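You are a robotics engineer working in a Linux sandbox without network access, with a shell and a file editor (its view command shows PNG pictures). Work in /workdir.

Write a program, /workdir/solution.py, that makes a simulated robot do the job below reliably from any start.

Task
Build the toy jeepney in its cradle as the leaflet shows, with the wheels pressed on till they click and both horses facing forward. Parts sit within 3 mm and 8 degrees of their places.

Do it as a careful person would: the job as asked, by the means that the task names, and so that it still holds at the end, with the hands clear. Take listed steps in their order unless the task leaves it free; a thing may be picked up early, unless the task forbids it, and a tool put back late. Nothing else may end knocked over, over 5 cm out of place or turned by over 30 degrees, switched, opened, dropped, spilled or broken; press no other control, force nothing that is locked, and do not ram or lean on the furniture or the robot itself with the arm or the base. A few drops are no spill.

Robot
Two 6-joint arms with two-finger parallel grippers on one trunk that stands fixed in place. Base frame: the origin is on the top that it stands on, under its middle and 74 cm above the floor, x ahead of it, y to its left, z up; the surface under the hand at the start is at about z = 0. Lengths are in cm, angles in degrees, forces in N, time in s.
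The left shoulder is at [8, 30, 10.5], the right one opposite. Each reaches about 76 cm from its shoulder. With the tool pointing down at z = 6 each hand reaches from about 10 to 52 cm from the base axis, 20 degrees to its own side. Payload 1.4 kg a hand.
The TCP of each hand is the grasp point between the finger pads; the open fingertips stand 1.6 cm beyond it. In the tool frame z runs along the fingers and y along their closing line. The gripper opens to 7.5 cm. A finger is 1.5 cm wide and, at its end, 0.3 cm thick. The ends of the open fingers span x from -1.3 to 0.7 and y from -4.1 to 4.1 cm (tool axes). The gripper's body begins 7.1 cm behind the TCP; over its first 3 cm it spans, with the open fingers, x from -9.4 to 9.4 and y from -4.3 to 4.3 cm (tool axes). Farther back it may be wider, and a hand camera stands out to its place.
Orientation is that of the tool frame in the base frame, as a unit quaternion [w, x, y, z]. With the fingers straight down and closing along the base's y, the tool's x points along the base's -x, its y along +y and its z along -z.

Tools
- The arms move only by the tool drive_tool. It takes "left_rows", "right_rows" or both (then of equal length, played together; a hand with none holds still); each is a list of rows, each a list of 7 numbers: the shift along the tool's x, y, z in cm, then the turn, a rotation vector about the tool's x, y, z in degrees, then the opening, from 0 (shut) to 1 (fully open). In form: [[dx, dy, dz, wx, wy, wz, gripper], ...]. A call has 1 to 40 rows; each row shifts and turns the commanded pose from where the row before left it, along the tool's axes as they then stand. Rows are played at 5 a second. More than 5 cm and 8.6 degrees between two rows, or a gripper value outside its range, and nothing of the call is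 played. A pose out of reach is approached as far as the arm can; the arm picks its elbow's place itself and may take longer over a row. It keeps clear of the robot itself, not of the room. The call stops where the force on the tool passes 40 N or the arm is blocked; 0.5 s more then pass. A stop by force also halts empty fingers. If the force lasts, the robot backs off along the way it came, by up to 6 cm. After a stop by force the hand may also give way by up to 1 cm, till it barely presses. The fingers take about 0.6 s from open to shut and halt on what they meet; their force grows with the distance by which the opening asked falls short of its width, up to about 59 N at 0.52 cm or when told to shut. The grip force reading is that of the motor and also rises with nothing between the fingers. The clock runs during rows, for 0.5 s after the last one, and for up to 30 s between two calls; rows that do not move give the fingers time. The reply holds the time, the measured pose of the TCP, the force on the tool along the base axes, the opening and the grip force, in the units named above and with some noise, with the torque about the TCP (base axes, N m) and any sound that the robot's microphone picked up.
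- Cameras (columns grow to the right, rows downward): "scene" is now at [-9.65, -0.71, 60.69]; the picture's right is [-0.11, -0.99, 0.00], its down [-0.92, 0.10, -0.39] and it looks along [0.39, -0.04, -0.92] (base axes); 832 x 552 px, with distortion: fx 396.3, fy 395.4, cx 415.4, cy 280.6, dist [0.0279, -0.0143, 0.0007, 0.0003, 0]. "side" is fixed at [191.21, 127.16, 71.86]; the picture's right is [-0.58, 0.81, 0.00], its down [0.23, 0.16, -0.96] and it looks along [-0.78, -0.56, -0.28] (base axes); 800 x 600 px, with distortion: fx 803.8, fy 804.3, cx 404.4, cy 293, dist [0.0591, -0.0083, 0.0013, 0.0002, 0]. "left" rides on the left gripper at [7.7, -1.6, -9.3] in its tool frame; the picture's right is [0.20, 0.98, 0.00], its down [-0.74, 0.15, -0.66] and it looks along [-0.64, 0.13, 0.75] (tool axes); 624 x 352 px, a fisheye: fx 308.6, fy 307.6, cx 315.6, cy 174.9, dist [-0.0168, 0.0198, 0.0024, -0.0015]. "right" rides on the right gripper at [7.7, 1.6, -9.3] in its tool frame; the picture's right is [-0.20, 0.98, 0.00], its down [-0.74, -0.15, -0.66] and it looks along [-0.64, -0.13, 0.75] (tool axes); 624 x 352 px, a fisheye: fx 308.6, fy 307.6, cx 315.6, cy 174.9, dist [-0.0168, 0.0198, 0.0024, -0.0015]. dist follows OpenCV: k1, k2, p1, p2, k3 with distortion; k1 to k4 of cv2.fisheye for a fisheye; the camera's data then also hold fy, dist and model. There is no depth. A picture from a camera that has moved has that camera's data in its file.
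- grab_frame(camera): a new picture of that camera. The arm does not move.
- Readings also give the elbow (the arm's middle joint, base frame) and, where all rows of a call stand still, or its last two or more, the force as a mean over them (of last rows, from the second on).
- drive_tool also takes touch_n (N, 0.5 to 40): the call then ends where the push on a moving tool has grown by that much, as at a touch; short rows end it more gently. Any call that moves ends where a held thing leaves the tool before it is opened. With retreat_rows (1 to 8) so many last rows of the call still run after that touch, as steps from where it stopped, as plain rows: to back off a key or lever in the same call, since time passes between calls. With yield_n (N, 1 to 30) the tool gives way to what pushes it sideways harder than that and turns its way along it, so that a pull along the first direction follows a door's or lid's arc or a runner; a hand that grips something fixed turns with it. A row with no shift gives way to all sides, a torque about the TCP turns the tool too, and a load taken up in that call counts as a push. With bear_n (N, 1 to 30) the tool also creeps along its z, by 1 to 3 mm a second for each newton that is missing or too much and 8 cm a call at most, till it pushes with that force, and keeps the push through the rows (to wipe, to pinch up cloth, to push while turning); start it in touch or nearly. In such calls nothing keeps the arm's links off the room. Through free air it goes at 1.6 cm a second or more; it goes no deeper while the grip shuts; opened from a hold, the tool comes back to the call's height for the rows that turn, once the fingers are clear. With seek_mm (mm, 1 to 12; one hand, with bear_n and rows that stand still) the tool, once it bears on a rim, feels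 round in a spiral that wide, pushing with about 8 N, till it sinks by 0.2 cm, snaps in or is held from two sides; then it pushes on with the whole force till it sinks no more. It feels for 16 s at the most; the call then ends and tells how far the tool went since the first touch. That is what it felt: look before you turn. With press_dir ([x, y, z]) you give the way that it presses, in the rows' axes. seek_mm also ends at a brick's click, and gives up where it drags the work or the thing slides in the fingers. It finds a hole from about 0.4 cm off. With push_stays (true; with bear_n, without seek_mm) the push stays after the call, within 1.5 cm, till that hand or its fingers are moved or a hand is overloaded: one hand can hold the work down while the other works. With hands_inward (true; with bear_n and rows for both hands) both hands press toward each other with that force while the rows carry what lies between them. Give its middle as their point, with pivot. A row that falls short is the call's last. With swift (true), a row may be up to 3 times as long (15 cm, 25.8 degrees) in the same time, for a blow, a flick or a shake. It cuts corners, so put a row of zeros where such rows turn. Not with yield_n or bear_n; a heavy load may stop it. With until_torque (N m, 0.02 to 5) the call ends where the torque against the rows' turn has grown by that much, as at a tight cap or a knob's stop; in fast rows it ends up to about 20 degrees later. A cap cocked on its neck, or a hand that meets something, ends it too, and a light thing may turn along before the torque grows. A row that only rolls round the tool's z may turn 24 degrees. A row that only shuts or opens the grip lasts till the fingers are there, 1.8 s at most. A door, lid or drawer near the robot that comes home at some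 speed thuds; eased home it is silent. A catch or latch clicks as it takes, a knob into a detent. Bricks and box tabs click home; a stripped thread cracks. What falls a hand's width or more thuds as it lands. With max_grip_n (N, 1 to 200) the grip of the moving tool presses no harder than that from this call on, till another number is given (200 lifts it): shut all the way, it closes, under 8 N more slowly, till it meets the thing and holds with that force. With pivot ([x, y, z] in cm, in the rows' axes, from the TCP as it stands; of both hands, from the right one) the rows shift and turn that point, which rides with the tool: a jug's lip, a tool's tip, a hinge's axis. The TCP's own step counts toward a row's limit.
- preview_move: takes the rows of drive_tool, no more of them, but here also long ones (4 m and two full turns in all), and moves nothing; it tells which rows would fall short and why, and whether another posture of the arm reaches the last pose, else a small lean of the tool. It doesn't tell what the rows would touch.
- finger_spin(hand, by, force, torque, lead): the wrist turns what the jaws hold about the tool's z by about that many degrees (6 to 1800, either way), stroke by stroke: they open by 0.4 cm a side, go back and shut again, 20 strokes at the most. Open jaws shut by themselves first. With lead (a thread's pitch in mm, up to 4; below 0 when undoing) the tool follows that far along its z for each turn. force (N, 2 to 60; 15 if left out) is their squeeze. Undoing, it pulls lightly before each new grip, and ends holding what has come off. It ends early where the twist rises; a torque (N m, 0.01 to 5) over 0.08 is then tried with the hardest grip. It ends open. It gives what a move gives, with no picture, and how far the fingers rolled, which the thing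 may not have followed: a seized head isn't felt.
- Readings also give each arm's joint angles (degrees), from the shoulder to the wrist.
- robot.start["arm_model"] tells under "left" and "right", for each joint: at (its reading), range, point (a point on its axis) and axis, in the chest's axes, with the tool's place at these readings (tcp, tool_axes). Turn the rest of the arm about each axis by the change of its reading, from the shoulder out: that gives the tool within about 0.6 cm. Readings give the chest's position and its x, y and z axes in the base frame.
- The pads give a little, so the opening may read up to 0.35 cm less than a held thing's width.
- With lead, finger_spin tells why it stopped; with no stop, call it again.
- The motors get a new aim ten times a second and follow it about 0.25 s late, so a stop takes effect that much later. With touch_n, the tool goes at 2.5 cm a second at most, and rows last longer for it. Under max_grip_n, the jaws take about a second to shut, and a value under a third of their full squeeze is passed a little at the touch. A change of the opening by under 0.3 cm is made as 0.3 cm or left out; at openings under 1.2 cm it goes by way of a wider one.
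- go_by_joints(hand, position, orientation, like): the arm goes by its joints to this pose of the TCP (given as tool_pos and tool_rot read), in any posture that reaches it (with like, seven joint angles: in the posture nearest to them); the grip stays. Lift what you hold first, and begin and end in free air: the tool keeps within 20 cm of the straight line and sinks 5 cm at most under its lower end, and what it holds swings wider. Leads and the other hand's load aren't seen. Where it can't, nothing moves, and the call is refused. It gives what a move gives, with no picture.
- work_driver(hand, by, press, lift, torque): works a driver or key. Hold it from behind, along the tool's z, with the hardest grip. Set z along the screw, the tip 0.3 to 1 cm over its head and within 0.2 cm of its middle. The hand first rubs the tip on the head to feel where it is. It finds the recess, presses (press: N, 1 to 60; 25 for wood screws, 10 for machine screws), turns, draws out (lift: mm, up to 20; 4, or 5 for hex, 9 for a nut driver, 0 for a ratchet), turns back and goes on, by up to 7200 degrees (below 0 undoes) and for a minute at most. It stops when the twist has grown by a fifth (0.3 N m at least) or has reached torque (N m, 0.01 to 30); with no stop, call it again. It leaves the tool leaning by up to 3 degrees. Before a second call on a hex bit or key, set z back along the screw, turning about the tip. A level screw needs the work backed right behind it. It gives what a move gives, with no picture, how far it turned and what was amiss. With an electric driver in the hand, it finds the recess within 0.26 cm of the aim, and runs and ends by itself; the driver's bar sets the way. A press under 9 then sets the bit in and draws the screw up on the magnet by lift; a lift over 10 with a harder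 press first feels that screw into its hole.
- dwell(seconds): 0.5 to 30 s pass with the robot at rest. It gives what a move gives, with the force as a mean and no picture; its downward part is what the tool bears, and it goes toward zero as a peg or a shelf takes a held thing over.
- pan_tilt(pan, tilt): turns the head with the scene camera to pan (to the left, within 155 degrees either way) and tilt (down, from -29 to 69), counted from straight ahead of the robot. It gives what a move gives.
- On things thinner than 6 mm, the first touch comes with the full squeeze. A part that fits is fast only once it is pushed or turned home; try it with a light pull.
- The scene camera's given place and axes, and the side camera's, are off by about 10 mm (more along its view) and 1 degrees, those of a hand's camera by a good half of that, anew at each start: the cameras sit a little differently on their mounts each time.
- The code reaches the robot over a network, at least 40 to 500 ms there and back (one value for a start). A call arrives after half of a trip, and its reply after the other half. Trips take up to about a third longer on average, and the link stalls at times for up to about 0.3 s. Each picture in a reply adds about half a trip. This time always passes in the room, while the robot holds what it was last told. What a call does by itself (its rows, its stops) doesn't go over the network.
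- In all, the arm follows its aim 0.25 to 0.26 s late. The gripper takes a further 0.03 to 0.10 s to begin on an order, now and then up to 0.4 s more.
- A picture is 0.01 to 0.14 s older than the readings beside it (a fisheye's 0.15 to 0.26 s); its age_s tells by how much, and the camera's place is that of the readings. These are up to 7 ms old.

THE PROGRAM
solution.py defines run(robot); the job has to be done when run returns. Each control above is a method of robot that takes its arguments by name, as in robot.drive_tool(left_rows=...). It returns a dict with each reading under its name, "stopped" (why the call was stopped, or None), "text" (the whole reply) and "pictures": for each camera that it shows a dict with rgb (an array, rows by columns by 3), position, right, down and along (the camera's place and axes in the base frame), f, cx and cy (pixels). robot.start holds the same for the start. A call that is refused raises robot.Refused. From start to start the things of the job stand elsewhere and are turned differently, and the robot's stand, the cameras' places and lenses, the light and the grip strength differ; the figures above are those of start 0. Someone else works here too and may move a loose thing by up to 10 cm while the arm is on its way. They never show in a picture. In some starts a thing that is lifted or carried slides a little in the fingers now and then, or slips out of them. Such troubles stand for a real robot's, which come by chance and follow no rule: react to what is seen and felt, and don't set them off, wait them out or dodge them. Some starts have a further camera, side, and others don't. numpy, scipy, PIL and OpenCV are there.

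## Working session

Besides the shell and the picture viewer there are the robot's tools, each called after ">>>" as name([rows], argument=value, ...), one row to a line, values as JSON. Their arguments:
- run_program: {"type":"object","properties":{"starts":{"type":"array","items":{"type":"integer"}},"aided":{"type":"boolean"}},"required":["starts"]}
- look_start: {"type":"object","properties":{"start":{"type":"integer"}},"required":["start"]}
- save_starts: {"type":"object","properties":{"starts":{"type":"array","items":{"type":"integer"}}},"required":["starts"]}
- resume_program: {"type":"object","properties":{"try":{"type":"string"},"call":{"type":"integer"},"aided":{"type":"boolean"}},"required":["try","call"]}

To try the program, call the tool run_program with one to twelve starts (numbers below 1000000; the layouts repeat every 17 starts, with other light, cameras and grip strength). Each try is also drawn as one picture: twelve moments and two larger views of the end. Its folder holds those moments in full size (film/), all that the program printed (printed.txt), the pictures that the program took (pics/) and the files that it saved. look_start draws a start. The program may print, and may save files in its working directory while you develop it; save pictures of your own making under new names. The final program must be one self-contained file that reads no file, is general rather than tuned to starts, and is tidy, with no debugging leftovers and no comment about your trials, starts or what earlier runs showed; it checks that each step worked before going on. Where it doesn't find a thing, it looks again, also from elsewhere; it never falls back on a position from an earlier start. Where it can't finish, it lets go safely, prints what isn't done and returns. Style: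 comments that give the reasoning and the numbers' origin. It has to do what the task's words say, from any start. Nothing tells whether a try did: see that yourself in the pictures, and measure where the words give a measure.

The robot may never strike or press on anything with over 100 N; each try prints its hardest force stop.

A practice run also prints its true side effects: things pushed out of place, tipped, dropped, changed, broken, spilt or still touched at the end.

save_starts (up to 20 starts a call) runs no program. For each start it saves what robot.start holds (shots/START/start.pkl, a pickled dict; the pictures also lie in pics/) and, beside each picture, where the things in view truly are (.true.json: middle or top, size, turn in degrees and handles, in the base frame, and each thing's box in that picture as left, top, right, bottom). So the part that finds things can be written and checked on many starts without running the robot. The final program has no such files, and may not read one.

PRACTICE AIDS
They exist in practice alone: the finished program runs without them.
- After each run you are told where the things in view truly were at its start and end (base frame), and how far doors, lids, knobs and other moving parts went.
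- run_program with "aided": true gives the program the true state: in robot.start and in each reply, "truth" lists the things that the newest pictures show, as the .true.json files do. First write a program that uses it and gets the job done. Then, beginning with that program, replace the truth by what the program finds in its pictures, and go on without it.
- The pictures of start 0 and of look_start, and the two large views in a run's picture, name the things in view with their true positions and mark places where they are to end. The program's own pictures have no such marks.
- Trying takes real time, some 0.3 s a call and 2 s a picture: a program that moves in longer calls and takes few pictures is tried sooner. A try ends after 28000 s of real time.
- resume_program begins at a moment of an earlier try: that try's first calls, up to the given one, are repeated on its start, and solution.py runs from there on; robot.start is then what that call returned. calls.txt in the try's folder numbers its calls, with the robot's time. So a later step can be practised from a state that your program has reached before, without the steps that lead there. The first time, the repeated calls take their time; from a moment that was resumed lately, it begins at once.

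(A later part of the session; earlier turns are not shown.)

```bash
cd /workdir; cat src/e_belief.py src/f_world.py
```

```text
# ----------------------------------------------------------------------------------------------
# Belief. One Kalman filter holds the arms' errors and the poses of all things. So every picture
# also calibrates the arm, and the doubt about "this part, seen from that slot" is always known.
# ----------------------------------------------------------------------------------------------
def spread(cm, degrees):
    return np.r_[np.broadcast_to(cm, 3), np.broadcast_to(degrees, 3) * DEG]


class Belief:
    SIZE = 200

    def __init__(self):
        self.cov, self.members, self.used = np.zeros((self.SIZE, self.SIZE)), [], 0

    def enrol(self, member, count):
        self.members.append(member)
        self.used += count
        return slice(self.used - count, self.used)

    def rewrite(self, slot, rows, noise):
        """The errors in `slot` become `rows` times the present errors, plus fresh noise."""
        self.cov[slot] = rows @ self.cov
        self.cov[:, slot] = self.cov @ rows.T
        self.cov[slot, slot] += noise

    def between(self, a, b):
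        """The pose of b in the frame of a, and how it depends on the errors."""
        (A, by_a), (B, by_b) = a.locate(), b.locate()
        T = inv(A) @ B
        return T, by_b - adjoint(inv(T)) @ by_a

    def doubt(self, rows):
        return rows @ self.cov @ rows.T

    def learn(self, rows, cov, step, info):
        """Takes in a fit that began with covariance `cov`, made `step` and brought `info`."""
        gain = self.cov @ rows.T
        change = gain @ np.linalg.solve(cov, step)
        self.cov -= gain @ np.linalg.solve(np.eye(len(step)) + info @ cov, info) @ gain.T
        self.cov = (self.cov + self.cov.T) / 2
        for member in self.members:
            member.nudge(change[member.slot])


class Thing:
    """A body whose pose is reckoned in its holder's frame: table (None), hand or other thing."""

    def __init__(self, belief, kind):
        self.belief, self.kind, self.shape = belief, kind, SHAPES.get(kind)
        self.slot = belief.enrol(self, 6)
        self.holder, self.local, self.lost = None, None, False

    @property
    def chain(self):
        """The things that carry it, from the table or hand on, and then itself."""
        return [*self.holder.chain, self] if isinstance(self.holder, Thing) else [self]

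    @property
    def placed(self):
        """It has a pose, even if only the one where it was last seen."""
        return self.chain[0].local is not None

    @property
    def known(self):
        return self.placed and not any(link.lost for link in self.chain)

    @property
    def pose(self):
        return self.local if self.holder is None else self.holder.pose @ self.local

    @property
    def tumbled(self):
        return bool(self.pose[2, 2] < 0.8)

    def locate(self):
        T, rows = (np.eye(4), np.zeros((6, Belief.SIZE))) if self.holder is None else self.holder.locate()
        rows = adjoint(inv(self.local)) @ rows
        rows[:, self.slot] += np.eye(6)
        return T @ self.local, rows

    def nudge(self, step):
        if self.local is not None:
            self.local = self.local @ twist(step)

    def noise(self, sigma):
        """The covariance, in its own axes, for these deviations along its holder's axes.
        A thing in a hand turns about the pads."""
        turn = adjoint(inv(self.local) @ shift(PAD if isinstance(self.holder, Hand) else self.local[:3, 3]))
        return turn @ np.diag(sigma ** 2) @ turn.T

    def put(self, holder, local, sigma):
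        """Forgets what was known and starts afresh."""
        self.holder, self.local, self.lost = holder, local, False
        self.belief.rewrite(self.slot, np.zeros((6, Belief.SIZE)), self.noise(sigma))

    def hand_to(self, holder, sigma):
        """Changes the holder; the thing stays where it is, within `sigma`."""
        self.local, rows = self.locate() if holder is None else self.belief.between(holder, self)
        self.holder = holder
        self.belief.rewrite(self.slot, rows, self.noise(sigma))

    def gripped_by(self, hand, grip, sigma):
        """The pads centre the thing and turn it into line with them; the rest of its pose stays."""
        kept, (T, rows) = np.array([1, 0, 1, 0, 1, 0]), self.belief.between(hand, self)
        off = untwist(shift(-PAD) @ T @ grip @ shift(PAD))
        self.holder, self.local = hand, shift(PAD) @ twist(kept * off) @ shift(-PAD) @ inv(grip)
        rows = adjoint(inv(self.local) @ shift(PAD)) @ np.diag(kept) @ adjoint(shift(-PAD) @ T) @ rows
        self.belief.rewrite(self.slot, rows, self.noise(sigma))

    def turn(self, T):
        """It is where it was thought to be, but turned in a way that its outline doesn't show."""
        self.local = self.local @ T
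        self.belief.rewrite(self.slot, adjoint(inv(T)) @ np.eye(Belief.SIZE)[self.slot], 0)

    def fall(self):
        """It has left the fingers and lies somewhere below them."""
        T = self.pose
        self.holder, self.local, self.lost = None, shift(-apply(T, self.shape.a)[:, 2].min() * UP) @ T, True

    def loosen(self, sigma):
        self.belief.cov[self.slot, self.slot] += self.noise(sigma)


class Hand:
    """Where the fingers truly are, given the joint readings. The errors are those of the joints'
    zeros, their sag under gravity, the arm's foot, and a rest that changes with the posture."""
    DRIFT = spread(0.08, 0.2)
    MASSES = np.array([1.3, 1.0, 0.7, 0.8]) * 0.098     # upper arm, forearm, wrist, hand; N m per cm

    def __init__(self, belief, model):
        self.belief, self.links = belief, Linkage(model)
        self.slot = belief.enrol(self, 24)
        self.errors, self.q, self.width = np.zeros(24), None, None
        zero, sag = np.full(6, 2.0 * DEG), np.array([0, 0.1, 0.15, 0.6, 0.6, 0.6]) * DEG
        belief.cov[self.slot, self.slot] = np.diag(np.r_[zero, sag, spread(0.2, 0.3), self.DRIFT] ** 2)

    def nudge(self, step):
        self.errors += step

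    def stand_at(self, q, width):
        if self.q is not None and q is not self.q:
            kept = 0.98 * np.exp(-np.linalg.norm(q - self.q) / 0.5)
            drift = slice(self.slot.stop - 6, self.slot.stop)
            self.errors[18:] *= kept
            self.belief.rewrite(drift, kept * np.eye(Belief.SIZE)[drift], np.diag(self.DRIFT ** 2) * (1 - kept ** 2))
        self.q, self.width = q, width

    def torques(self, q):
        T, joints, _ = self.links.forward(q + 1e-4 * np.eye(7, 6, -1))
        heights = np.c_[(joints[:, :2, 2] + joints[:, 1:3, 2]) / 2, joints[:, 3, 2], (T @ [1, 0, -9, 1])[:, 2]]
        return (heights[0] - heights[1:]) @ self.MASSES * 1e4

    def bias(self, q):
        return self.errors[:6] + self.errors[6:12] * self.torques(q)

    def pose_at(self, q):
        return twist(self.errors[12:18]) @ self.links.forward(q + self.bias(q))[0][0] @ twist(self.errors[18:])

    def postures(self, T):
        """Joint readings and their room for many true tool poses; good to a few millimetres."""
        return self.links.inverse(inv(twist(self.errors[12:18])) @ T, self.bias(self.q))

    def posture(self, T):
        """The same for one pose, but exact."""
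        q, T = self.q, inv(twist(self.errors[12:18])) @ T @ inv(twist(self.errors[18:]))
        for _ in range(3):
            (q,), (room,) = self.links.inverse(T, self.bias(q))
        return q, room

    @property
    def pose(self):
        return self.pose_at(self.q)

    @property
    def shape(self):
        return hand_shape(round(self.width, 2))

    def locate(self):
        T, by_joint = self.pose, self.links.jacobian(self.q + self.bias(self.q))
        rows = np.zeros((6, Belief.SIZE))
        rows[:, self.slot] = np.c_[by_joint, by_joint * self.torques(self.q), adjoint(inv(T)), np.eye(6)]
        return T, rows


# ----------------------------------------------------------------------------------------------
# The world: which things there are, finding them in pictures, and following them.
# ----------------------------------------------------------------------------------------------
Shot = collections.namedtuple("Shot", "hand q width view")

KEY_COLOUR = {"leaflet": PAPER, "chassis": BLACK, "left board": WOOD, "right board": WOOD, "roof": BLUE,
              "bonnet": RED, "bench": GREEN, "sign": CREAM, "wheel": BLACK, "panel": YELLOW, "windscreen": RED,
              "horse": CHROME}
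LOOK_ALIKE_TURNED = ("bench", "sign", "panel", "windscreen")     # by half a turn about z
STAY_LEVEL = ("chassis", "left board", "right board")
ON_TABLE = spread((2, 2, 0.03), (0.2, 0.2, 12))
MODEL_ERROR = np.diag(spread(0.015, 0.1) ** 2)      # what no number of pictures averages out
SIZE_ERROR = 0.04       # cm; blur swells or shrinks an outline, which passes for a change of distance
NUDGED = [spread((0.25, 0.25, 0.1), (1, 1, 2)), spread((1, 1, 0.3), (3, 3, 10))]
SLID = [spread((0.3, 0.02, 0.3), (0.5, 6, 0.5)), spread((0.8, 0.05, 0.8), (2, 20, 2))]
GOOD_SCORE = 0.35
# Small plain boxes fit on scraps of other things, so they have to fit better to count as found.
SCORE_TO_FIND = collections.defaultdict(lambda: 0.42, sign=0.62, bench=0.5)


def quaternion_pose(reading, name):
    return pose(Rotation.from_quat(np.roll(reading[name + "_tool_rot"], -1)).as_matrix(), reading[name + "_tool_pos"])


class World:
    def __init__(self, start):
        self.belief, self.things, self.hands, self.fenced_off = Belief(), [], {}, []
        for name in ("left", "right"):
            hand = self.hands[name] = Hand(self.belief, start["arm_model"][name])
            picture = start["pictures"][name]
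            axes = Rotation.from_matrix(np.c_[picture["right"], picture["down"], picture["along"]]).as_matrix()
            hand.name, hand.lens = name, Lens(picture)
            hand.camera = Thing(self.belief, "camera")
            hand.camera.put(hand, inv(quaternion_pose(start, name)) @ pose(axes, picture["position"]), spread(0.5, 0.6))
        self.fixtures = [(POLE, np.eye(4))] + [(FOOT, shift(hand.links.foot)) for hand in self.hands.values()]

    def add(self, kind):
        self.things.append(Thing(self.belief, kind))
        return self.things[-1]

    def bodies(self, without=()):
        return self.fixtures + [(t.shape, t.pose) for t in self.things if t.known and t not in without]

    def obstacles(self, without=()):
        """A thing that is lost may well be about where it was, so that place is shunned too."""
        things = [t for t in self.things if t.placed and not any(link in without for link in t.chain)]
        return self.fixtures + self.fenced_off + [(t.shape, t.pose) for t in things]

    def on_table(self, places, margin):
        """The table surely spans the outline round all that stands on it."""
        corners = np.vstack([apply(T, shape.skin) for shape, T in self.bodies()])
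        outline = cv2.convexHull(corners[corners[:, 2] < 1.5, :2].astype(np.float32))
        return np.array([cv2.pointPolygonTest(outline, (float(x), float(y)), True) > margin for x, y, _ in places])

    def scene(self, hand, without=()):
        """All that the hand's camera may see, in its frame."""
        to_camera, mount = inv(hand.camera.pose), inv(hand.camera.local)
        own = [(SLIDES, mount)] + [(hand.shape, mount)] * (hand not in without)
        return own + [(shape, to_camera @ T) for shape, T in self.bodies(without)]

    def match(self, shot, thing, more_doubt=0):
        shot.hand.stand_at(shot.q, shot.width)
        T, rows = self.belief.between(shot.hand.camera, thing)
        cov = self.belief.doubt(rows) + MODEL_ERROR + more_doubt
        sight = (thing.shape.centre - inv(T)[:3, 3]) * SIZE_ERROR / thing.shape.radius
        cov[:3, :3] += np.outer(sight, sight)
        scene = [(thing.shape, T)] + self.scene(shot.hand, [thing])
        match = Match(shot.view, scene, cov)
        match.rows, match.cov, match.scene = rows, cov, scene
        return match

    def track(self, shot, thing, match=None):
        """Corrects the belief by this picture. True if the thing is where it should be, False if
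        it is not, None if the picture can't tell."""
        match = match or self.match(shot, thing)
        found = bool(match.score > GOOD_SCORE and match.surprise < 6)
        trace("track", self, shot, thing, match, found)
        if found:
            self.belief.learn(match.rows, match.cov, match.step, match.info)
            return True
        # A board that has been moved still covers most of its old place; its long edges decide.
        if thing in self.hands.values() or not match.length:
            return None
        gone = match.length > 250 if thing.kind.endswith("board") else presence(shot.view, match.scene) < 0.5
        return False if gone else None

    def follow(self, shot, thing):
        """Tracks a thing that may have been nudged, or may have slid in the fingers."""
        match = self.match(shot, thing)
        if match.length and (match.score < 0.55 or match.surprise > 4):
            sigmas = SLID if isinstance(thing.holder, Hand) else NUDGED
            if thing.kind in STAY_LEVEL:
                sigmas = [sigma * (1, 1, 0, 0, 0, 1) for sigma in sigmas]
            score, k = max((self.match(shot, thing, thing.noise(sigma)).score, k) for k, sigma in enumerate(sigmas))
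            if score > max(0.45, match.score + (0.12 if match.surprise < 4 else -0.02)):
                thing.loosen(sigmas[k])
                match = None
        return self.track(shot, thing, match)

    def track_in(self, shots, thing):
        """Tracks a thing through several pictures, the clearest first; counts those that show it."""
        def clearness(shot):
            shot.hand.stand_at(shot.q, shot.width)
            scene = [(thing.shape, inv(shot.hand.camera.pose) @ thing.pose)] + self.scene(shot.hand, [thing])
            return Edges(shot.view, scene, 3, most=60).length
        return sum(bool(self.track(shot, thing)) for shot in sorted(shots, key=clearness, reverse=True)[:4])

    def read_sign(self, shot, sign):
        """Whether the sign's word can be read; if it stands on its head, the belief is set right."""
        shot.hand.stand_at(shot.q, shot.width)
        upright, inverted = lettering(shot.view, inv(shot.hand.camera.pose) @ sign.pose)
        legible = max(upright, inverted) > 0.62 and abs(upright - inverted) > 0.1
        trace("read", upright, inverted)
        if legible and inverted > upright:
            sign.turn(pose(rot([np.pi, 0, 0]), 2 * sign.shape.centre))
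        return legible

    def blobs(self, shot, thing):
        """Patches of the thing's colour that nothing known accounts for: (merit, place on the table)."""
        hand, view, stride = shot.hand, shot.view, 2
        hand.stand_at(shot.q, shot.width)
        camera, classes = hand.camera.pose, view.classes[0][::stride, ::stride]
        colour = KEY_COLOUR[thing.kind]
        mask = classes[..., TABLE] < 100 if colour == CHROME else classes[..., colour] > 150
        if colour in (YELLOW, CREAM):
            mask &= classes[..., colour] > classes[..., WOOD]
        pixels = np.c_[columns, rows] * stride
        rays = view.rays(pixels)
        down = -(rays @ camera[2, :3])
        distance = (camera[2, 3] - thing.shape.centre[2]) / np.maximum(down, 1e-3)
        places = apply(camera, rays * distance[:, None])
        keep = np.flatnonzero(view.shows(pixels) & (np.linalg.norm(places[:, :2] - (25, 20), axis=1) < 85))
        expected = cast(self.scene(hand, [thing]), rays[keep])[2]
        taken = keep[(expected != TABLE) & ((expected != WOOD) | (colour in (WOOD, CHROME)))]
        known = np.zeros(mask.shape, np.uint8)      # with a rim, since known things are a little off
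        known[rows[taken], columns[taken]] = 1
        keep = keep[cv2.dilate(known, np.ones((3, 3)))[rows[keep], columns[keep]] == 0]
        mask = np.zeros(mask.shape, np.uint8)
        mask[rows[keep], columns[keep]] = 1
        labels = cv2.connectedComponents(cv2.dilate(mask, np.ones((3, 3))))[1][rows[keep], columns[keep]]
        sides = np.sort(thing.shape.hi.max(0) - thing.shape.lo.min(0))
        for label in np.flatnonzero(np.bincount(labels) > 5):
            i = keep[labels == label]
            share = (distance[i] ** 2).sum() * (stride / view.focal[0]) ** 2 / (sides[1] * sides[2])
            if 0.08 < share < 2.5:
                yield np.sqrt(len(i)) * min(share, 0.8, 0.8 / share), np.median(places[i, :2], axis=0)

    def fit_at(self, shot, thing, shape, place, rests):
        """The best match for a thing that lies near `place` in one of these ways, turned anyhow."""
        shot.hand.stand_at(shot.q, shot.width)
        others, rng, tries = self.scene(shot.hand, [thing]), np.random.default_rng(0), []
        (camera, by_camera), loose = shot.hand.camera.locate(), max(0.8, shape.radius / 5)
        for rest in rests:
            half_turn = thing.kind in LOOK_ALIKE_TURNED and rest[2, 2] > 0.9
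            for yaw in np.arange(0, 180 if half_turn else 360, 30) * DEG:
                T = flat(*place, yaw) @ rest
                own = adjoint(pose(T[:3, :3].T))
                cov = own @ np.diag(spread((loose, loose, 0.1), (1, 1, 12)) ** 2) @ own.T
                cov += self.belief.doubt(adjoint(inv(T) @ camera) @ by_camera)
                step, merit, _ = rough_step(shot.view, [(shape, inv(camera) @ T)] + others, cov, rng)
                tries.append((merit, inv(camera) @ T @ twist(step), cov, rest))
        matches = []
        for _, T, cov, rest in sorted(tries, key=lambda t: -t[0])[:4]:
            match = Match(shot.view, [(shape, T)] + others, cov / 3)
            T = camera @ match.pose @ inv(rest)
            eye, middle = camera[:3, 3], camera[:3] @ match.pose @ [*shape.centre, 1]
            middle = eye + (middle - eye) * (eye[2] - apply(rest, shape.centre)[2]) / (eye[2] - middle[2])
            match.shot, match.lying = shot, flat(*middle[:2], yaw_of(T)) @ rest
            matches.append(match)
        return max(matches, key=lambda match: match.evidence)

    def find(self, thing, shots, rests, shape=None, where=None):
        """Searches the pictures for a thing that lies on the table, at places that `where` allows.
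        Gives the score of the find, or 0."""
        thing.lost = True
        blobs = [(merit, k, place) for k, shot in enumerate(shots) for merit, place in self.blobs(shot, thing)
                 if where is None or where(place)]
        matches = []
        for _, k, place in sorted(blobs, key=lambda blob: -blob[0])[:8]:
            matches.append(self.fit_at(shots[k], thing, shape or thing.shape, place, rests))
            trace("fit", self, shots[k], thing, matches[-1], place)
            if sum(match.score > 0.5 for match in matches) > 1:
                break
        matches = [match for match in matches if match.score > SCORE_TO_FIND[thing.kind] and match.evidence > 1]
        best = max(matches, key=lambda match: match.evidence, default=None)
        if best is None:
            return 0
        thing.put(None, best.lying, ON_TABLE)
        best.shot.hand.stand_at(best.shot.q, best.shot.width)
        T, rows = self.belief.between(best.shot.hand.camera, thing)
        cov, info = self.belief.doubt(rows) + MODEL_ERROR, best.info / 4
        step = np.linalg.solve(np.linalg.inv(cov) + info, info @ untwist(inv(T) @ best.pose))
        self.belief.learn(rows, cov, step, info)
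        return best.score
```

```bash
cd /workdir; cat src/i_grips.py src/j_planner.py
```

```text
# ----------------------------------------------------------------------------------------------
# Grips. A grip is the tool's pose in a part's frame. Grips that differ only by a turn under
# which the part looks the same form a family: any member may take it and any other set it down.
# ----------------------------------------------------------------------------------------------
def off_centre(spot, axis, offsets, cost):
    """Spots to either side, for a part that lies flat: the tips then stay above the table. They
    stand 0.7 cm beyond the spot, and 1 cm at a slant."""
    return [(np.add(spot, side * by * np.eye(3)[axis]), cost + by) for side in SIDES for by in offsets]


# Per kind: closing axis, width there, and pairs of (where the pads go, extra cost).
FACES = {
    "wheel": [(0, 4.36, [((0, 0.15, 0), 0), *off_centre((0, 0, 0), 1, [0.5], 0.5)])],
    "bench": [(1, 1.5, [((0, 0, 1.65), 0), ((-2.2, 0, 1.65), 0.5), ((-4.2, 0, 1.65), 1.5), ((-3.5, 0, 0.9), 2)])],
    "bonnet": [(1, 5.46, [((0, 0, 2.2), 0), ((-2, 0, 2.3), 0.7), ((2, 0, 2.3), 0.7)])],
    "roof": [(1, 3.86, [((1.3, 0, 2.15), 0), ((-1.2, 0, 2.15), 0.3)])],
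    "panel": [(1, 0.66, [((x, 0, 5.0), (x / 5) ** 2) for x in (0, -3.6, 3.6, -6.6, 6.6)])],
    "windscreen": [(0, 0.66, [((0, y, 5.0), abs(y) / 4) for y in (0, -2.3, 2.3)]), (1, 6.06, [((0, 0, 4.6), 0.8)])],
    "sign": [(0, 0.66, [((0, 0, 1.7), 0)]), (1, 5.12, [((0, 0, 1.7), 0.8)])],
    "horse": [(1, 0.58, [((-0.05, 0, 1.95), 0), ((-0.9, 0, 2.6), 1.0)])],
}
# More of them for a part that has tumbled.
EDGES = {
    "bench": [(2, 2.12, off_centre((-3.5, 0, 1.06), 1, [0.35], 2) + off_centre((0, 0, 1.06), 1, [0.35], 1.5))],
    "panel": [(2, 6.17, off_centre((-4.5, 0, 3.08), 1, [0.55, 0.8], 2.5) + off_centre((4.5, 0, 3.08), 1, [0.55, 0.8], 2.5))],
    "windscreen": [(1, 6.06, off_centre((0, 0, 3.2), 0, [0.55, 0.8], 2.5))],
    "sign": [(1, 5.12, off_centre((0, 0, 1.7), 0, [0.55, 0.8], 2.5))],
    "horse": [(0, 2.47, off_centre((0.18, 0, 1.7), 1, [0.55, 0.8], 4))],
}
SPARE_TO_TAKE, SPARE_TO_LEAVE = 1.2, 0.7    # cm that the fingers open beyond the part's width
LIFT = 1.5 * UP     # frees a part from any slot or peg, with 0.7 cm to spare

# A place for a part: its pose in a holder's frame (None: the table), and the shift that frees it.
Seat = collections.namedtuple("Seat", "holder local way_out")


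def seat_pose(seat):
    return seat.local if seat.holder is None else seat.holder.pose @ seat.local


def way_out_of(seat):
    return seat.way_out if seat.holder is None else seat.holder.pose[:3, :3] @ seat.way_out


def same_looking_turns(kind):
    if kind == "wheel":
        return np.array([pose(rot([0, a, 0])) for a in np.arange(0, 360, 15) * DEG])
    return np.array([np.eye(4)] + [flat(0, 0, np.pi)] * (kind in ("bench", "sign")))


@functools.lru_cache(maxsize=None)
def grips_on(kind, tumbled):
    """Rows of (pose, width, extra cost), for every tilt at which the hand keeps clear of the part."""
    rows = []
    for (axis, width, spots), sign in itertools.product(FACES[kind] + EDGES.get(kind, []) * tumbled, SIDES):
        closing, fingers = sign * np.eye(3)[axis], np.eye(3)[axis - 1]
        balls = hand_balls(round(min(width + 0.6, OPEN), 1), 0)
        for (spot, cost), tilt in itertools.product(spots, np.arange(0, 360, 10) * DEG):
            T = pose(np.c_[np.cross(closing, fingers), closing, fingers] @ rot([0, tilt, 0]), spot) @ shift(-PAD)
            if (SHAPES[kind].distance(apply(T, balls[:, :3])) > balls[:, 3] - 0.05).all():
                rows.append((T, width, cost))
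    return rows


class Grips:
    """All grips on a part, family after family; if it is in a hand, that grip comes first."""

    def __init__(self, part):
        rows = [(inv(part.local), part.holder.width, 0)] if isinstance(part.holder, Hand) else []
        poses, widths, costs = map(np.array, zip(*rows, *grips_on(part.kind, part.tumbled)))
        turns = same_looking_turns(part.kind)
        self.size, self.pose = len(turns), (turns @ poses[:, None]).reshape(-1, 4, 4)
        self.width, self.cost = np.repeat(widths, self.size), np.repeat(costs, self.size)

    def best_in_family(self, costs):
        """For each grip (last axis), the least cost among the members of its family."""
        return np.repeat(costs.reshape(*costs.shape[:-1], -1, self.size).min(-1), self.size, axis=-1)


def skewed(X, lean, turn):
    """For tool poses X, the step about the pads that leans the closing line and turns it about the upright."""
    up, steps = X[:, 2, :3], np.tile(np.eye(4), (len(X), 1, 1))
    leaned = Rotation.from_rotvec(lean * DEG * np.cross(up, (0, 1, 0)))
    steps[:, :3, :3] = (Rotation.from_rotvec(turn * DEG * up) * leaned).as_matrix()
    return shift(PAD) @ steps @ shift(-PAD)


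def straddles(shape, T, opening):
    """Whether the open fingers can come to the pose T, in a part's frame, without touching it."""
    balls = hand_balls(round(opening, 1), 0)
    balls = np.vstack([balls[balls[:, 2] > -5] - (0, 0, back, 0) for back in (0, 1.5)])
    return (shape.distance(apply(T, balls[:, :3])) - balls[:, 3]).min() > 0.2


def pose_costs(space, X, openings, way_out):
    """The cost (inf: impossible) of working at tool poses X: the hand has to come and go along its
    fingers at that opening, and to make the shift `way_out`. Upright and roomy is cheap."""
    cost, openings = np.full(len(X), np.inf), np.minimum(np.broadcast_to(openings, len(X)), OPEN)
    hand, possible = space.hand, X[:, 2, 2] < -0.3
    for space.width in np.unique(openings[possible]):
        i = np.flatnonzero(possible & (openings == space.width))
        clear, room = np.full(len(X), FAR), np.full(len(X), np.inf)
        for back, out in ((0, 0), (STAND_OFF / 2, 0), (0, 1), (STAND_OFF, 0)):
            q, to_limits = hand.postures(shift(out * way_out) @ X[i] @ shift(0, 0, -back))
            room[i] = np.minimum(room[i], to_limits)
            if back < STAND_OFF:        # at a pinch, half the stand-off will do
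                i, q = i[to_limits > 1 * DEG], q[to_limits > 1 * DEG]
            if len(i):
                clear[i] = np.minimum(clear[i], space.clearance(q))
            i = i[clear[i] > 0]
        cost[i] = 2 * (np.arccos(np.clip(-X[i, 2, 2], -1, 1)) ** 2 + ramp(room[i], 12 * DEG, 0) ** 2 +
                       ramp(clear[i], 0.6, 0) ** 2)
    return cost


# ----------------------------------------------------------------------------------------------
# Planning the next move of a part: straight to its seat, or by way of one or two stops, where
# it gets another grip or another hand. Costs are in about the risk of a tilt of 40 degrees.
# ----------------------------------------------------------------------------------------------
Move = collections.namedtuple("Move", "cost part hand grip width skew opening seat")

# Beyond the reach of a square grip, the fingers may close askew: the part then leans over and turns
# on the spot (degrees) into line with the pads. A slot lets it lean, but its board would turn too.
SKEWS = sorted((abs(lean) / 4 + abs(turn) / 8, lean, turn)
               for lean in (0, -8, 8, -16, 16) for turn in (0, -5, 5, -10, 10, -20, 20, -30, 30, -45, 45))
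TURN_IN_SLOT, STOP_COST = 10, 5
SIGHT = np.array([-0.6, 0, 0.8])        # from the hand's camera to the pads, in the tool frame
# The cost of standing a part upright on the table, where it may tip over.
TOP_HEAVY = {"wheel": 4, "panel": 4, "windscreen": 4, "horse": 3}


class Planner:
    def __init__(self, world, part, without=(), keep_off=(), failed=()):
        """`without` are things taken to be gone; stops are to be far from the places `keep_off`;
        grips like those of the `failed` moves are dearer."""
        self.world, self.part, self.without, self.keep_off = world, part, [part, *without], keep_off
        self.grips, self.hands = Grips(part), list(world.hands.values())
        self.spaces = [Space(world, hand, OPEN, self.without, other_parked=True) for hand in self.hands]
        self.take, self.skew, self.opening = map(np.array, zip(*map(self.takes, self.spaces)))
        self.shunned = np.zeros(self.take.shape)
        for move in (move for move in failed if move.part is part):
            unlike = np.linalg.norm((self.grips.pose - move.grip) * (3, 3, 3, 1), axis=(1, 2))
            self.shunned[self.hands.index(move.hand)] += 4 * ramp(unlike, 3, 1)
        if not isinstance(part.holder, Hand):
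            self.take, self.shunned = self.take + self.shunned, 0

    def costs(self, space, T, spare=SPARE_TO_TAKE, way_out=LIFT):
        return pose_costs(space, T @ self.grips.pose, self.grips.width + spare, way_out)

    def takes(self, space):
        """For each grip, the cost of taking the part where it is, and the skew and opening for that."""
        grips, part = self.grips, self.part
        cost, skews, openings = np.full(len(grips.cost), np.inf), grips.pose.copy(), grips.width.copy()
        if isinstance(part.holder, Hand):
            cost[0] = 0 if part.holder is space.hand else np.inf
            return cost, skews, openings
        X = part.pose @ grips.pose
        for extra, lean, turn in SKEWS[:1] if part.kind == "wheel" else SKEWS:
            if part.holder is not None:
                extra += abs(turn) / 3 if abs(turn) <= TURN_IN_SLOT else np.inf
            # What costs much more than the best take can't win, not even if it spares a stop.
            i = np.flatnonzero((np.minimum(cost, cost.min() + STOP_COST + 3) > extra + grips.cost) & (X[:, 2, 2] < -0.3))
            if len(i):
                skew = skewed(X[i], lean, turn)
                opening = np.minimum(grips.width[i] + SPARE_TO_TAKE + np.hypot(lean, turn) / 14, OPEN)
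                new = extra + grips.cost[i] + pose_costs(space, X[i] @ skew, opening, LIFT)
                for k in np.flatnonzero(new < cost[i]):
                    if not extra or straddles(part.shape, grips.pose[i[k]] @ skew[k], opening[k]):
                        cost[i[k]], skews[i[k]], openings[i[k]] = new[k], skew[k], opening[k]
        return cost, skews, openings

    def leaves(self, seat):
        """For each hand and grip, the cost of setting the part into the seat."""
        strays = [(thing.shape, thing.pose) for thing in self.world.things
                  if thing.known and thing.holder is None and thing not in self.without and thing.kind in FACES]
        swept = np.vstack([apply(shift(out * way_out_of(seat)) @ seat_pose(seat), self.part.shape.skin) for out in (0, 0.7, 1.4)])
        if gaps(swept, np.zeros(len(swept)), strays).min() < 0.6:
            return np.full(self.take.shape, np.inf)
        return self.grips.best_in_family(self.poor_view(seat) + np.array([
            self.costs(space, seat_pose(seat), SPARE_TO_LEAVE, way_out_of(seat)) for space in self.spaces]))

    def poor_view(self, seat):
        """A camera that looks level can't tell how far the part is from a slot or a peg below it.
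        That is worst for a bench, which has to meet two pegs at once."""
        sight = (seat_pose(seat) @ self.grips.pose)[:, 2, :3] @ SIGHT
        weight = 0 if seat.holder is None else {"wheel": 0, "bench": 10}.get(self.part.kind, 5)
        return weight * ramp(-sight, 0.5, 0.1)

    def best(self, total, seat):
        h, k = np.unravel_index(total.argmin(), total.shape)
        return Move(total[h, k], self.part, self.hands[h], self.grips.pose[k], self.grips.width[k],
                    self.skew[h, k], self.opening[h, k], seat)

    def next_move(self, seat):
        leave = self.leaves(seat)
        direct = self.best(self.take + self.shunned + leave, seat)
        if direct.cost < STOP_COST + 2 or np.isinf(leave.min()):
            return direct
        return min(direct, self.to_stop(leave), key=lambda move: move.cost)

    def to_stop(self, leave=0):
        """The best move to a stop, if it costs `leave` to finish with each hand and grip. Stops on
        the table are first rated as if it were bare, and in full only once they seem best."""
        stops = self.slot_stops() + self.table_stops() if np.isfinite(self.take.min()) else []
        if not stops:
            return self.best(self.take + np.inf, None)
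        stops, extra = [stop for stop, _ in stops], STOP_COST + np.array([cost for _, cost in stops])
        bare = [Space(self.world, hand, OPEN, self.world.things, other_parked=True) for hand in self.hands]

        def rate(stop, spaces):
            return [self.costs(space, seat_pose(stop)) for space in spaces]
        exact = np.array([stop.holder is not None for stop in stops])
        work = np.array([rate(stop, self.spaces if full else bare) for stop, full in zip(stops, exact)], np.float32)
        unseen = np.array([[self.poor_view(stop)] for stop in stops], np.float32)
        while True:
            down, up = self.grips.best_in_family(work + unseen), work + self.grips.cost
            last = extra + (up + leave).min((1, 2))
            onward = np.minimum(last, extra + (up + (down + last[:, None, None]).min(0)).min((1, 2)))
            total = self.take + down + onward[:, None, None]
            k = total.min((1, 2)).argmin()
            if exact[k] or np.isinf(total[k].min()):
                return self.best(total[k], stops[k])
            work[k], exact[k] = rate(stops[k], self.spaces), True

    def wanted_free(self, place):
        return any(np.linalg.norm(place[:2] - spot[:2]) < 10 + self.part.shape.radius for spot in self.keep_off)

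    def slot_stops(self):
        """Empty slots in the boards, either way round. A panel also stands on end in a windscreen's."""
        kind, stops = self.part.kind, []
        for board in (thing for thing in self.world.things if thing.known and thing.kind.endswith("board")):
            others = [(thing.shape, thing.pose) for thing in self.world.things
                      if thing.known and thing not in (board, self.part)]
            for slot_kind, T, _ in board_slots(1 if board.kind == "left board" else -1):
                ways = [np.eye(4)] * (slot_kind == kind)
                if (slot_kind, kind) == ("windscreen", "panel"):
                    ways = [flat(0, 0, np.pi / 2) @ resting(kind, (0, turn, 0)) for turn in (-90, 90)]
                place = apply(board.pose @ T, [(0, 0, 0.5)])
                if gaps(place, np.zeros(1), others)[0] > 0.8 and not self.wanted_free(place[0]):
                    stops += [(Seat(board, T @ flat(0, 0, yaw) @ way, LIFT), 1) for way in ways for yaw in (0, np.pi)]
        return stops

    def stances(self):
        """The ways of leaving the part on the table, with their costs. One that has tumbled may have
        to be turned over by stages; and at a pinch it is let go of just as it hangs, from close above."""
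        part = self.part
        turns = [((0, 0, 0), TOP_HEAVY.get(part.kind, 0))] + [((0, 90, 0), 3)] * (part.kind == "bench")
        if part.kind == "wheel" or part.tumbled:
            turns += [(turn, 1) for turn in TUMBLED.get(part.kind, ())]
        stances = [(resting(part.kind, turn), cost) for turn, cost in turns]
        if isinstance(part.holder, Hand):
            hanging = rotvec(rot([0, np.pi, 0]) @ part.local[:3, :3]) / DEG
            stances.append((shift(0.6 * UP) @ resting(part.kind, hanging), 15))
        return stances

    def table_stops(self):
        """Poses on bare table, in the best spots for each hand and for both together."""
        world, bodies, kind = self.world, self.world.bodies([self.part]), self.part.kind
        spots = np.array([(x, y, 1.0) for x in np.arange(-30, 70, 3) for y in np.arange(-50, 100, 3)])
        spots = spots[world.on_table(spots, 3) & (gaps(spots, np.zeros(len(spots)), bodies) > 2.5)]
        spots = spots[[not self.wanted_free(spot) for spot in spots]]
        elbow_room = cKDTree(np.vstack([apply(T, shape.skin) for shape, T in bodies])).query(spots)[0]
        # A hand works best 25 to 42 cm from its foot, and in front of the head's pole.
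        awkward = np.array([np.maximum(np.abs(np.linalg.norm(spots - hand.links.foot, axis=1) - 33.5) - 8.5, 0)
                            for hand in self.hands]) + np.maximum(5 - spots[:, 0], 0)
        chosen = []
        for weights, count in (((0.5, 0), 5), ((0.5, 0.5), 3)):
            merit = np.minimum(elbow_room, 12) - weights @ awkward
            for _ in range(min(count, len(spots))):
                chosen.append(merit.argmax())
                merit[np.linalg.norm(spots - spots[chosen[-1]], axis=1) < 5] -= 3
        skin, yaws = self.part.shape.skin[::3], np.arange(0, 360, 24) * DEG
        poses = [(flat(*spots[k, :2], yaw) @ stance, cost) for k in set(chosen) for stance, cost in self.stances()
                 for yaw in (yaws[:1] if kind == "wheel" and abs(stance[2, 1]) > 0.99 else yaws)]
        return [(Seat(None, T, LIFT), cost) for T, cost in poses if gaps(apply(T, skin), np.zeros(len(skin)), bodies).min() > 2]


# ----------------------------------------------------------------------------------------------
# A part beyond the reach of any grip is drawn nearer. With the hand rolled on its side and nearly
# level, the shut fingers reach 7 cm farther than a grip does. On a flat top they would only slide,
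# as they rub no harder than the table: their sloping underside has to lie on a far edge.
# ----------------------------------------------------------------------------------------------
CELL, CELLS = 0.2, 45       # height maps: cm a cell, and cells to either side of the part's middle
GRID = np.stack(np.meshgrid(*[np.arange(-CELLS, CELLS + 1) * CELL] * 2, 0, indexing="ij"), -1)[:, :, 0]


def height_map(shape, T):
    rays = unit(GRID.reshape(-1, 3) - 1000 * UP)
    depth = shape.cast(apply(inv(T), 1000 * UP), rays @ T[:3, :3])[0]
    return np.maximum(1000 + depth * rays[:, 2], 0).reshape(GRID.shape[:2])


def resting_heights(heights, R):
    """Over each cell: the height of the tool point at which the shut fingers, turned by R, touch
    the part, and where (x, y) they touch it."""
    ring = np.concatenate([np.linspace(a, b, 25) for a, b in itertools.pairwise([(0, -1), (0, 1), (1, 1), (1, -1), (0, -1)])])
    points = np.vstack([np.c_[0.54 + (back - 0.54) * ring[:, 0], outer * ring[:, 1], np.full(len(ring), z)] @ R.T
                        for z in np.arange(1.6, -3, -0.08) for back, _, outer in [finger_section(z)]])
    points = points[np.argsort(points[:, 2])]
    cells, lowest = np.unique(np.rint(points[:, :2] / CELL).astype(int), axis=0, return_index=True)
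    padded, n = np.pad(heights, CELLS), len(heights)
    touching = np.array([padded[i:i + n, j:j + n] - z for (i, j), z in zip(cells + CELLS, points[lowest, 2])], np.float32)
    return touching.max(0), GRID[..., :2] + cells[touching.argmax(0)] * CELL


def chance_of_holding(resting_at, contact, way):
    """For each cell, the chance that the part follows a pull along `way`. The fingers should rise
    squarely along the pull, also if they come down 0.4 cm off, should have no drop beside them, and
    should pull in line with the part's middle. The weights come from a friction model of the parts."""
    slope = np.stack(np.gradient(cv2.blur(resting_at, (3, 3)), CELL), -1)
    rise = slope @ way
    square = rise / (np.linalg.norm(slope, axis=2) + 1e-6)
    merit = (1.3 * square + minimum_filter(square, 5).clip(0, 1) + 3 * minimum_filter(rise, 5).clip(0, 0.25)
             - 1.4 * np.minimum(resting_at - minimum_filter(resting_at, 5), 1)
             - 0.45 * np.abs(contact @ (way[1], -way[0])) - 0.3 * np.maximum(contact @ way, 0))
    return ((minimum_filter(rise, 3) > 0.12) & (minimum_filter(square, 3) > 0.4)) / (1 + np.exp(0.2 - merit))


def plan_drag(world, hand, part, tried):
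    """The tool's pose in the part's frame and the shift to make, or None. It shuns the spots (part's
    frame) that have been `tried`."""
    middle = apply(part.pose, part.shape.centre)
    frame = flat(*middle[:2], np.arctan2(*(middle - hand.links.foot)[1::-1]))     # x points away from the arm
    heights, skin = height_map(part.shape, inv(frame) @ part.pose), apply(part.pose, part.shape.skin)
    pulls = []
    for turn in np.arange(-60, 61, 15) * DEG:
        way = -np.array([np.cos(turn), np.sin(turn), 0])
        free = [gaps(skin + cm * frame[:3, :3] @ way, np.zeros(len(skin)), world.obstacles([part])).min() > 0.8
                for cm in range(2, 10)]
        length = 1 + np.argmin([*free, False])
        pulls += [length * way] * int(length > 2)
    fresh = np.ones(heights.shape)
    for spot in tried:
        fresh *= 1 - 0.4 * ramp(np.linalg.norm((GRID - apply(inv(frame) @ part.pose, spot))[..., :2], axis=2), 2.5, 1)
    options = []
    for tilt, roll in itertools.product(range(50, 76, 5), (-105, -90, -75, -60, -30, 0, 30, 60, 75, 90, 105)):
        R = hand.links.forward([0, 0, np.pi / 2, (90 - tilt) * DEG, 0, roll * DEG])[0][0, :3, :3]
        resting_at, contact = resting_heights(heights, R)
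        for pull in pulls:
            gain = -pull[0] * chance_of_holding(resting_at, contact, unit(pull[:2])) * fresh
            i, j = np.nonzero(gain > 0.5)
            X = np.tile(pose(R), (len(i), 1, 1))
            X[:, :3, 3] = np.c_[GRID[i, j, :2], resting_at[i, j]]
            room = hand.postures(shift(1.5 * UP) @ frame @ X)[1]
            gain = gain[i, j] * (1 - 0.25 * ramp(room, 8 * DEG, 0)) * (room > 2 * DEG)
            options += [(gain[k], frame @ X[k], frame[:3, :3] @ pull) for k in np.argsort(-gain)[:6:2] if gain[k]]
    space, balls = Space(world, hand, 0, [part], other_parked=True), hand_balls(0, 0)
    for gain, X, pull in sorted(options, key=lambda option: -option[0]):
        q, room = hand.postures(np.array([shift(share * pull) @ X for share in np.linspace(0, 1, 6)]))
        lies_on_it = gaps(apply(shift(0.3 * UP) @ X, balls[:, :3]), balls[:, 3], [(part.shape, part.pose)]).min() < 0
        if room.min() > 1 * DEG and space.clearance(q).min() > 0.45 and not lies_on_it:
            trace("gain", gain)
            return inv(part.pose) @ X, pull
    return None
```

```bash
cd /workdir; cat src/g_plan.py; cat devrun.py | head -150
```

```text
# ----------------------------------------------------------------------------------------------
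# Room to move. The arm is a set of balls, and paths are sought among postures that keep clear.
# ----------------------------------------------------------------------------------------------
FAR = 4.0                           # clearances beyond this are of no interest
FOLDS = np.array([(0, 85, 78), (-20, 90, 80), (-37, 104, 82)]) * DEG     # shoulder, elbow, pitch; the hand is high
RANDOM = np.random.default_rng(0)
# The leaflet stands at the table's back edge; the wall rises there.
WALL_BEHIND = Shape([box(11, 60, -150, 150, 0, 100, ANY)])


def finger_section(z):
    """The back edge (x) and the inner and outer faces (y) of the hull round a finger."""
    return [np.interp(-z, (-1.6, 6.0), ends) for ends in ((-0.8, -9.8), (0, 0.2), (0.29, 2.4))]


@functools.lru_cache(maxsize=64)
def hand_balls(width, camera_side):
    """Rows of (x, y, z, radius) in the tool frame. The farther from the tips, the more to spare."""
    balls = []
    for z in (1.45, 1.05, 0.6, 0.1, -0.5, -1.2, -2.0, -3.0, -4.1, -5.4):
        back, inner, outer = finger_section(z)
        r = (outer - inner) / 2
        balls += [(x, s * (width / 2 + inner + r), z, r + 0.04 * (1.45 - z)) for s in SIDES
                  for x in np.linspace(back + 1.8 * r, 0.54 - r, 3 if z > -2.5 else 4)]
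    slides = max(4.3, width / 2 + 2.6) - 1.2
    balls += [(x, y, -7.2, 1.7) for x in (-8.6, -5.9, -3.2, -0.5) for y in np.linspace(-slides, slides, 4)]
    balls += [(x, y, -8.6, 1.8) for x in (-8.1, -0.5) for y in (-3.1, 0, 3.1)]
    balls += [(-4.4, 0, z, 3.6) for z in (-11, -14, -17, -20)]
    balls += [(x, camera_side * (x + 1.5) / 5.8, -12.1 + 0.23 * x, 1.0) for x in (0.5, 2.3, 4.1, 5.9)]
    return np.array(balls + [(8.4, camera_side * 1.7, -10.2, 1.7)])


def arm_balls(hand, q, width, load=None):
    """Centres (postures x balls x 3) and radii of the whole arm; `load` is points in the tool frame."""
    T, joints, swing_axis = hand.links.forward(q + hand.bias(hand.q))
    balls = hand_balls(round(width, 1), np.sign(hand.camera.local[1, 3]))
    if load is not None:
        balls = np.vstack([balls, np.c_[load, np.zeros(len(load))]])
    centres = [balls[:, :3] @ T[:, :3, :3].transpose(0, 2, 1) + T[:, None, :3, 3],
               joints[:, 3:] + np.array([4, 7.5])[:, None] * swing_axis[:, None]]
    for link, shares in enumerate([(0.6, 0.8, 1), (0.2, 0.4, 0.6, 0.8, 1)]):
        centres.append(joints[:, link, None] + np.array(shares)[:, None] * np.diff(joints, axis=1)[:, link, None])
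    return apply(twist(hand.errors[12:18]), np.concatenate(centres, 1)), np.r_[balls[:, 3], 3.8, 3.8, [5.0] * 8]


def gaps(P, radii, bodies):
    """How far balls stay from the bodies."""
    gap = np.full(len(P), FAR)
    lo, hi = P.min(0) - FAR - radii.max(), P.max(0) + FAR + radii.max()
    for shape, T in bodies:
        centre = apply(T, shape.centre)
        if (centre + shape.radius < lo).any() or (centre - shape.radius > hi).any():
            continue
        local = apply(inv(T), P)
        outside = np.abs(local - shape.centre) - (shape.hi.max(0) - shape.centre)
        near = np.flatnonzero(np.maximum(np.maximum(outside[:, 0], outside[:, 1]), outside[:, 2]) - radii < gap)
        for part in np.array_split(near, len(near) // 4000 + 1):
            gap[part] = np.minimum(gap[part], shape.distance(local[part]) - radii[part])
    return gap


class Space:
    """Where one arm may go at this opening, with the thing that it holds, among the other things."""

    def __init__(self, world, hand, width, without=(), other_parked=False):
        held = [t for t in world.things if t.known and t.chain[0].holder is hand and t.chain[0] not in without]
        self.hand, self.width = hand, width
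        self.load = np.vstack([apply(inv(hand.pose) @ t.pose, t.shape.skin) for t in held]) if held else None
        self.bodies = world.obstacles([*without, *held])
        self.bodies += [(WALL_BEHIND, t.pose) for t in world.things if t.known and t.kind == "leaflet"]
        other = next(h for h in world.hands.values() if h is not hand)
        centres, radii = arm_balls(other, (other.parking if other_parked else other.q)[None], OPEN)
        self.other = cKDTree(centres[0, radii > 0.9])

    def clearance(self, q):
        centres, radii = arm_balls(self.hand, np.atleast_2d(q), self.width, self.load)
        gap = gaps(centres.reshape(-1, 3), np.tile(radii, len(centres)), self.bodies).reshape(len(centres), -1)
        big = radii > 0.9
        to_other = self.other.query(centres[:, big], distance_upper_bound=15)[0] - radii[big] - 5
        return np.c_[gap, to_other, centres[..., 2] - radii].min(1)

    def postures_near(self, poses):
        """Postures for the poses; a joint that would pass its limit stays short of it."""
        links = self.hand.links
        return np.clip(self.hand.postures(np.array(poses))[0], links.low + 0.04, links.high - 0.04)

    def exits(self, q):
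        """Postures through which to leave q: raised, drawn back along the fingers, or folded up."""
        T = self.hand.pose_at(q)
        inward = unit((self.hand.links.foot - T[:3, 3]) * (1, 1, 0))
        poses = [shift(up * UP + back * inward) @ T for up in (2.5, 6, 11) for back in (0, up / 2)]
        poses += [T @ shift(0, 0, -back) for back in (4, 9)]
        return [*self.postures_near(poses), *(np.r_[q[0], fold, 0, q[5]] for fold in FOLDS)]

    def side_exits(self, q):
        """More of them: raised to any side, or folded up with the hand rolled."""
        sides = [(np.cos(a), np.sin(a), 2) for a in np.arange(0, 360, 60) * DEG]
        poses = [shift(np.multiply(side, far)) @ self.hand.pose_at(q) for side in sides for far in (1.2, 3.5)]
        return [*self.postures_near(poses), *(np.r_[q[0], fold, 0, roll * DEG] for fold in FOLDS for roll in (-90, 0, 90))]

    def route(self, start, goal, margin):
        """Postures close together from start to goal, and their clearances; None if there is no way.
        Near either end, the margin shrinks to what that end has."""
        ends = np.array([start, goal])
        at_ends, places = self.clearance(ends), self.hand.links.forward(ends)[0][:, :3, 3]

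        @functools.lru_cache(maxsize=None)
        def leg(i, j):
            q = np.linspace(nodes[i], nodes[j], int(cost[i, j] / 1.5) + 2)
            away = np.linalg.norm(self.hand.links.forward(q)[0][:, None, :3, 3] - places, axis=2)
            need = np.minimum(margin, (at_ends - 0.1 + 0.2 * away).min(1))
            if self.hand.links.room(q).min() < min(0, self.hand.links.room(ends).min()) - 0.01:
                return None
            if (self.clearance(q[::4]) < need[::4]).any():
                return None
            clear = self.clearance(q)
            return (q, clear) if (clear >= need).all() else None

        nodes = ends
        for exits in (self.exits, self.side_exits, lambda q: np.repeat(self.exits(q), 3, 0) + RANDOM.normal(0, 0.3, (33, 6))):
            more = np.vstack([exits(q) for q in ends])
            more = more[(self.hand.links.room(more) > 0.02) & (self.clearance(more) > min(margin, at_ends.min() - 0.1))]
            nodes = np.vstack([nodes, more])
            leg.cache_clear()
            cost = np.linalg.norm((nodes[:, None] - nodes) * (45, 45, 35, 25, 20, 15), axis=2) + 2
            while True:
                total, before = dijkstra(cost, indices=1, return_predecessors=True)
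                if np.isinf(total[0]):
                    break
                i, legs = 0, []
                while i != 1 and leg(i, before[i]):
                    legs.append(leg(i, before[i]))
                    i = before[i]
                if i == 1:
                    return [np.concatenate(part) for part in zip(*legs)]
                cost[i, before[i]] = cost[before[i], i] = np.inf
        return None
"""Development harness: logging, overlays, checkpoints."""
import load,pickle,time,os,traceback
from load import *
class Rec:
    def __init__(s,robot): s.r=robot; s.start=robot.start; s.Refused=robot.Refused; s.n=0; s.t0=time.time(); s.limit=1e18; s.truth={}; s.clock=0; s.f=open('rec.pkl','wb'); s.note(robot.start); pickle.dump(('start',None,robot.start),s.f)
    def note(s,r):
        s.clock=r.get('clock',s.clock)
        if 'truth' in r: s.truth=r['truth']
    def __getattr__(s,k):
        if k.startswith('__'): raise AttributeError(k)
        def call(**a):
            if time.time()>s.limit or os.path.exists('/workdir/STOP'): raise TimeUp
            r=getattr(s.r,k)(**a); s.n+=1; s.note(r); pickle.dump((k,a,r),s.f); s.f.flush(); return r
        return call
LOG=None; R=None
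def log(*a): print(*a,file=LOG,flush=True)
def f(v,n=2): return ' '.join(f'{x:.{n}f}' for x in np.ravel(v))
def fT(T): d=untwist(T); return f(d[:3])+' | '+f(d[3:]/DEG,1)
TRK=[]; AT={}
def vs_truth(B,things):
    """believed minus true middle, in the chassis frame"""
    ch=[t for t in R.truth if 'chassis' in t['name']]
    if ch: R.ch=ch[0]
    if not things or 'ch' not in R.__dict__: return ''
    C=flat(*R.ch['centre'][:2],R.ch['yaw']*DEG); th=things[0]; c=[t for t in R.truth if NAMES.get(t['name'])==th.kind]
    if not c or not th.known: return ''
    p=apply(inv(B.chassis.pose)@th.pose,th.shape.centre)-(B.chassis.shape.centre[0],0,0); t=min(c,key=lambda t:np.linalg.norm(apply(inv(C),t['centre'])-p))
    return '|| true '+f(apply(inv(C),t['centre']),1)+f" yaw {t['yaw']-R.ch['yaw']:.0f} err "+f(p-apply(inv(C),t['centre']))+('' if R.ch['centre'][2]==3.8 else f" CHASSIS z {R.ch['centre'][2]}")
def hook(what,*a):
    t=f'{R.n:4d} {R.clock:6.1f} {(time.time()-R.t0)/60:5.1f}m'
    if what=='play':
        arm,rows,o=a; r=arm.reply; n=arm.name; extra=[l for l in r['text'].split('\n') if not l.startswith(('left','right','clock','chest','head','truth'))]
        log(t,n[0],f'rows {len(rows)}',{k:v for k,v in o.items() if k!='press_dir'} or '','lag',fT(inv(arm.reading)@arm.command),'F',f(r[n+'_ft_force'],0),'w',arm.width,r['stopped'] or '',' '.join(extra)[:300])
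    elif what=='track':
        W,shot,th,m,found=a
        if m.length: TRK.append(f"{getattr(th,'kind','hand')}{'' if found else '!'} {m.score:.2f}/{m.surprise:.1f}/{m.length:.0f}")
    elif what=='look':
        B,shot,things,found=a; log(t,'  look',', '.join(TRK),vs_truth(B,things)); TRK.clear()
        pickle.dump((shot.view.image.clip(0,255).astype(np.uint8),shot.hand.lens,[(sh.solids,T) for sh,T in B.world.scene(shot.hand)]),open(f'o{R.n:04d}.pkl','wb'))
    elif what=='fit':
        W,shot,th,m,place=a; log(t,'  fit',th.kind,f(m.lying[:2,3],0),f'{yaw_of(m.lying)/DEG:.0f} {m.score:.2f}/{m.evidence:.1f}')
    elif what=='move':
        B,m=a; TRK.clear(); log(t,'MOVE',m.part.kind,m.hand.name,f'cost {m.cost:.1f}','grip',fT(m.grip),'skew',f(rotvec(m.skew[:3,:3])/DEG,0),'to',getattr(m.seat and m.seat.holder,'kind','table'))
    elif what=='gripped':
        B,arm,m=a; log(t,'  gripped',arm.width,'of',m.width,'off',fT(inv(m.part.pose@m.grip@m.skew)@arm.hand.pose))
    elif what in('seated','hover'):
        B,arm,seat=a; log(t,'  '+what,fT(inv(seat_pose(seat))@arm.load.pose),'in hand',fT(arm.load.local))
    elif what=='step':
        B,k=a; save(B,k)
        if k in AT: AT[k](B)
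    elif what=='left':
        B,part,seat=a; log(t,'  LEFT',part.kind,fT(inv(seat_pose(seat))@part.pose))
    else: log(t,'  ',what,*[x if isinstance(x,(str,int)) else f(x) for x in a if isinstance(x,(str,int,float,np.ndarray))])
def begin(robot):
    global LOG,R
    LOG=open('log.txt','w'); R=Rec(robot); TR['hook']=hook; return R
def save(B,name):
    for a in B.arms.values(): a.robot=None; a.reply={k:v for k,v in a.reply.items() if k not in('pictures','truth')}
    pickle.dump((B,R.n),open(f'ck_{name}.pkl','wb')); log('CHECKPOINT',name,'call',R.n)
    for a in B.arms.values(): a.robot=R
def restore(path):
    B,R.n=pickle.load(open(path,'rb'))
    for a in B.arms.values(): a.robot=R
    return B
class TimeUp(BaseException): pass
def main(robot,order=None,minutes=1e9):
    R=begin(robot); R.limit=time.time()+60*minutes
    try:
        if order is None: load.run(R)
        else: B=Builder(R); B.survey(); steps=B.steps()
        for k in order or ():
            if callable(k): k(B); continue
            part,seat=steps[k]; save(B,k)
            try: B.mount(part,seat)
            except Exception as e:
                log(traceback.format_exc()); print(k,part.kind,repr(e))
                if not isinstance(e,Setback) or any(a.load for a in B.arms.values()): break
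    except TimeUp: print('time up')
    except Exception: log(traceback.format_exc()); print(traceback.format_exc())
    log('END real',time.time()-R.t0,'cpu',time.process_time())
_route=Space.route
def _dbg(S,a,b,*x):
    r=_route(S,a,b,*x)
    if r is None:
        log('NOWAY',S.hand.name,a/DEG,b/DEG,'clear',S.clearance(np.array([a,b])),'room',S.hand.links.room(np.array([a,b]))/DEG,'\n exits',S.clearance(np.array(S.exits(a))),S.clearance(np.array(S.exits(b))),S.hand.pose_at(a)[:3,3],S.hand.pose_at(b)[:3,3])
        c,rad=arm_balls(S.hand,np.array([a,b]),S.width,S.load)
        for sh,T in S.bodies:
            g=[gaps(x,rad,[(sh,T)]) for x in c]
            if min(map(min,g))<1: log('   near',[k for k,v in SHAPES.items() if v is sh],[f'{x.min():.2f} ball {x.argmin()}/{len(x)}' for x in g])
    return r
Space.route=_dbg
```

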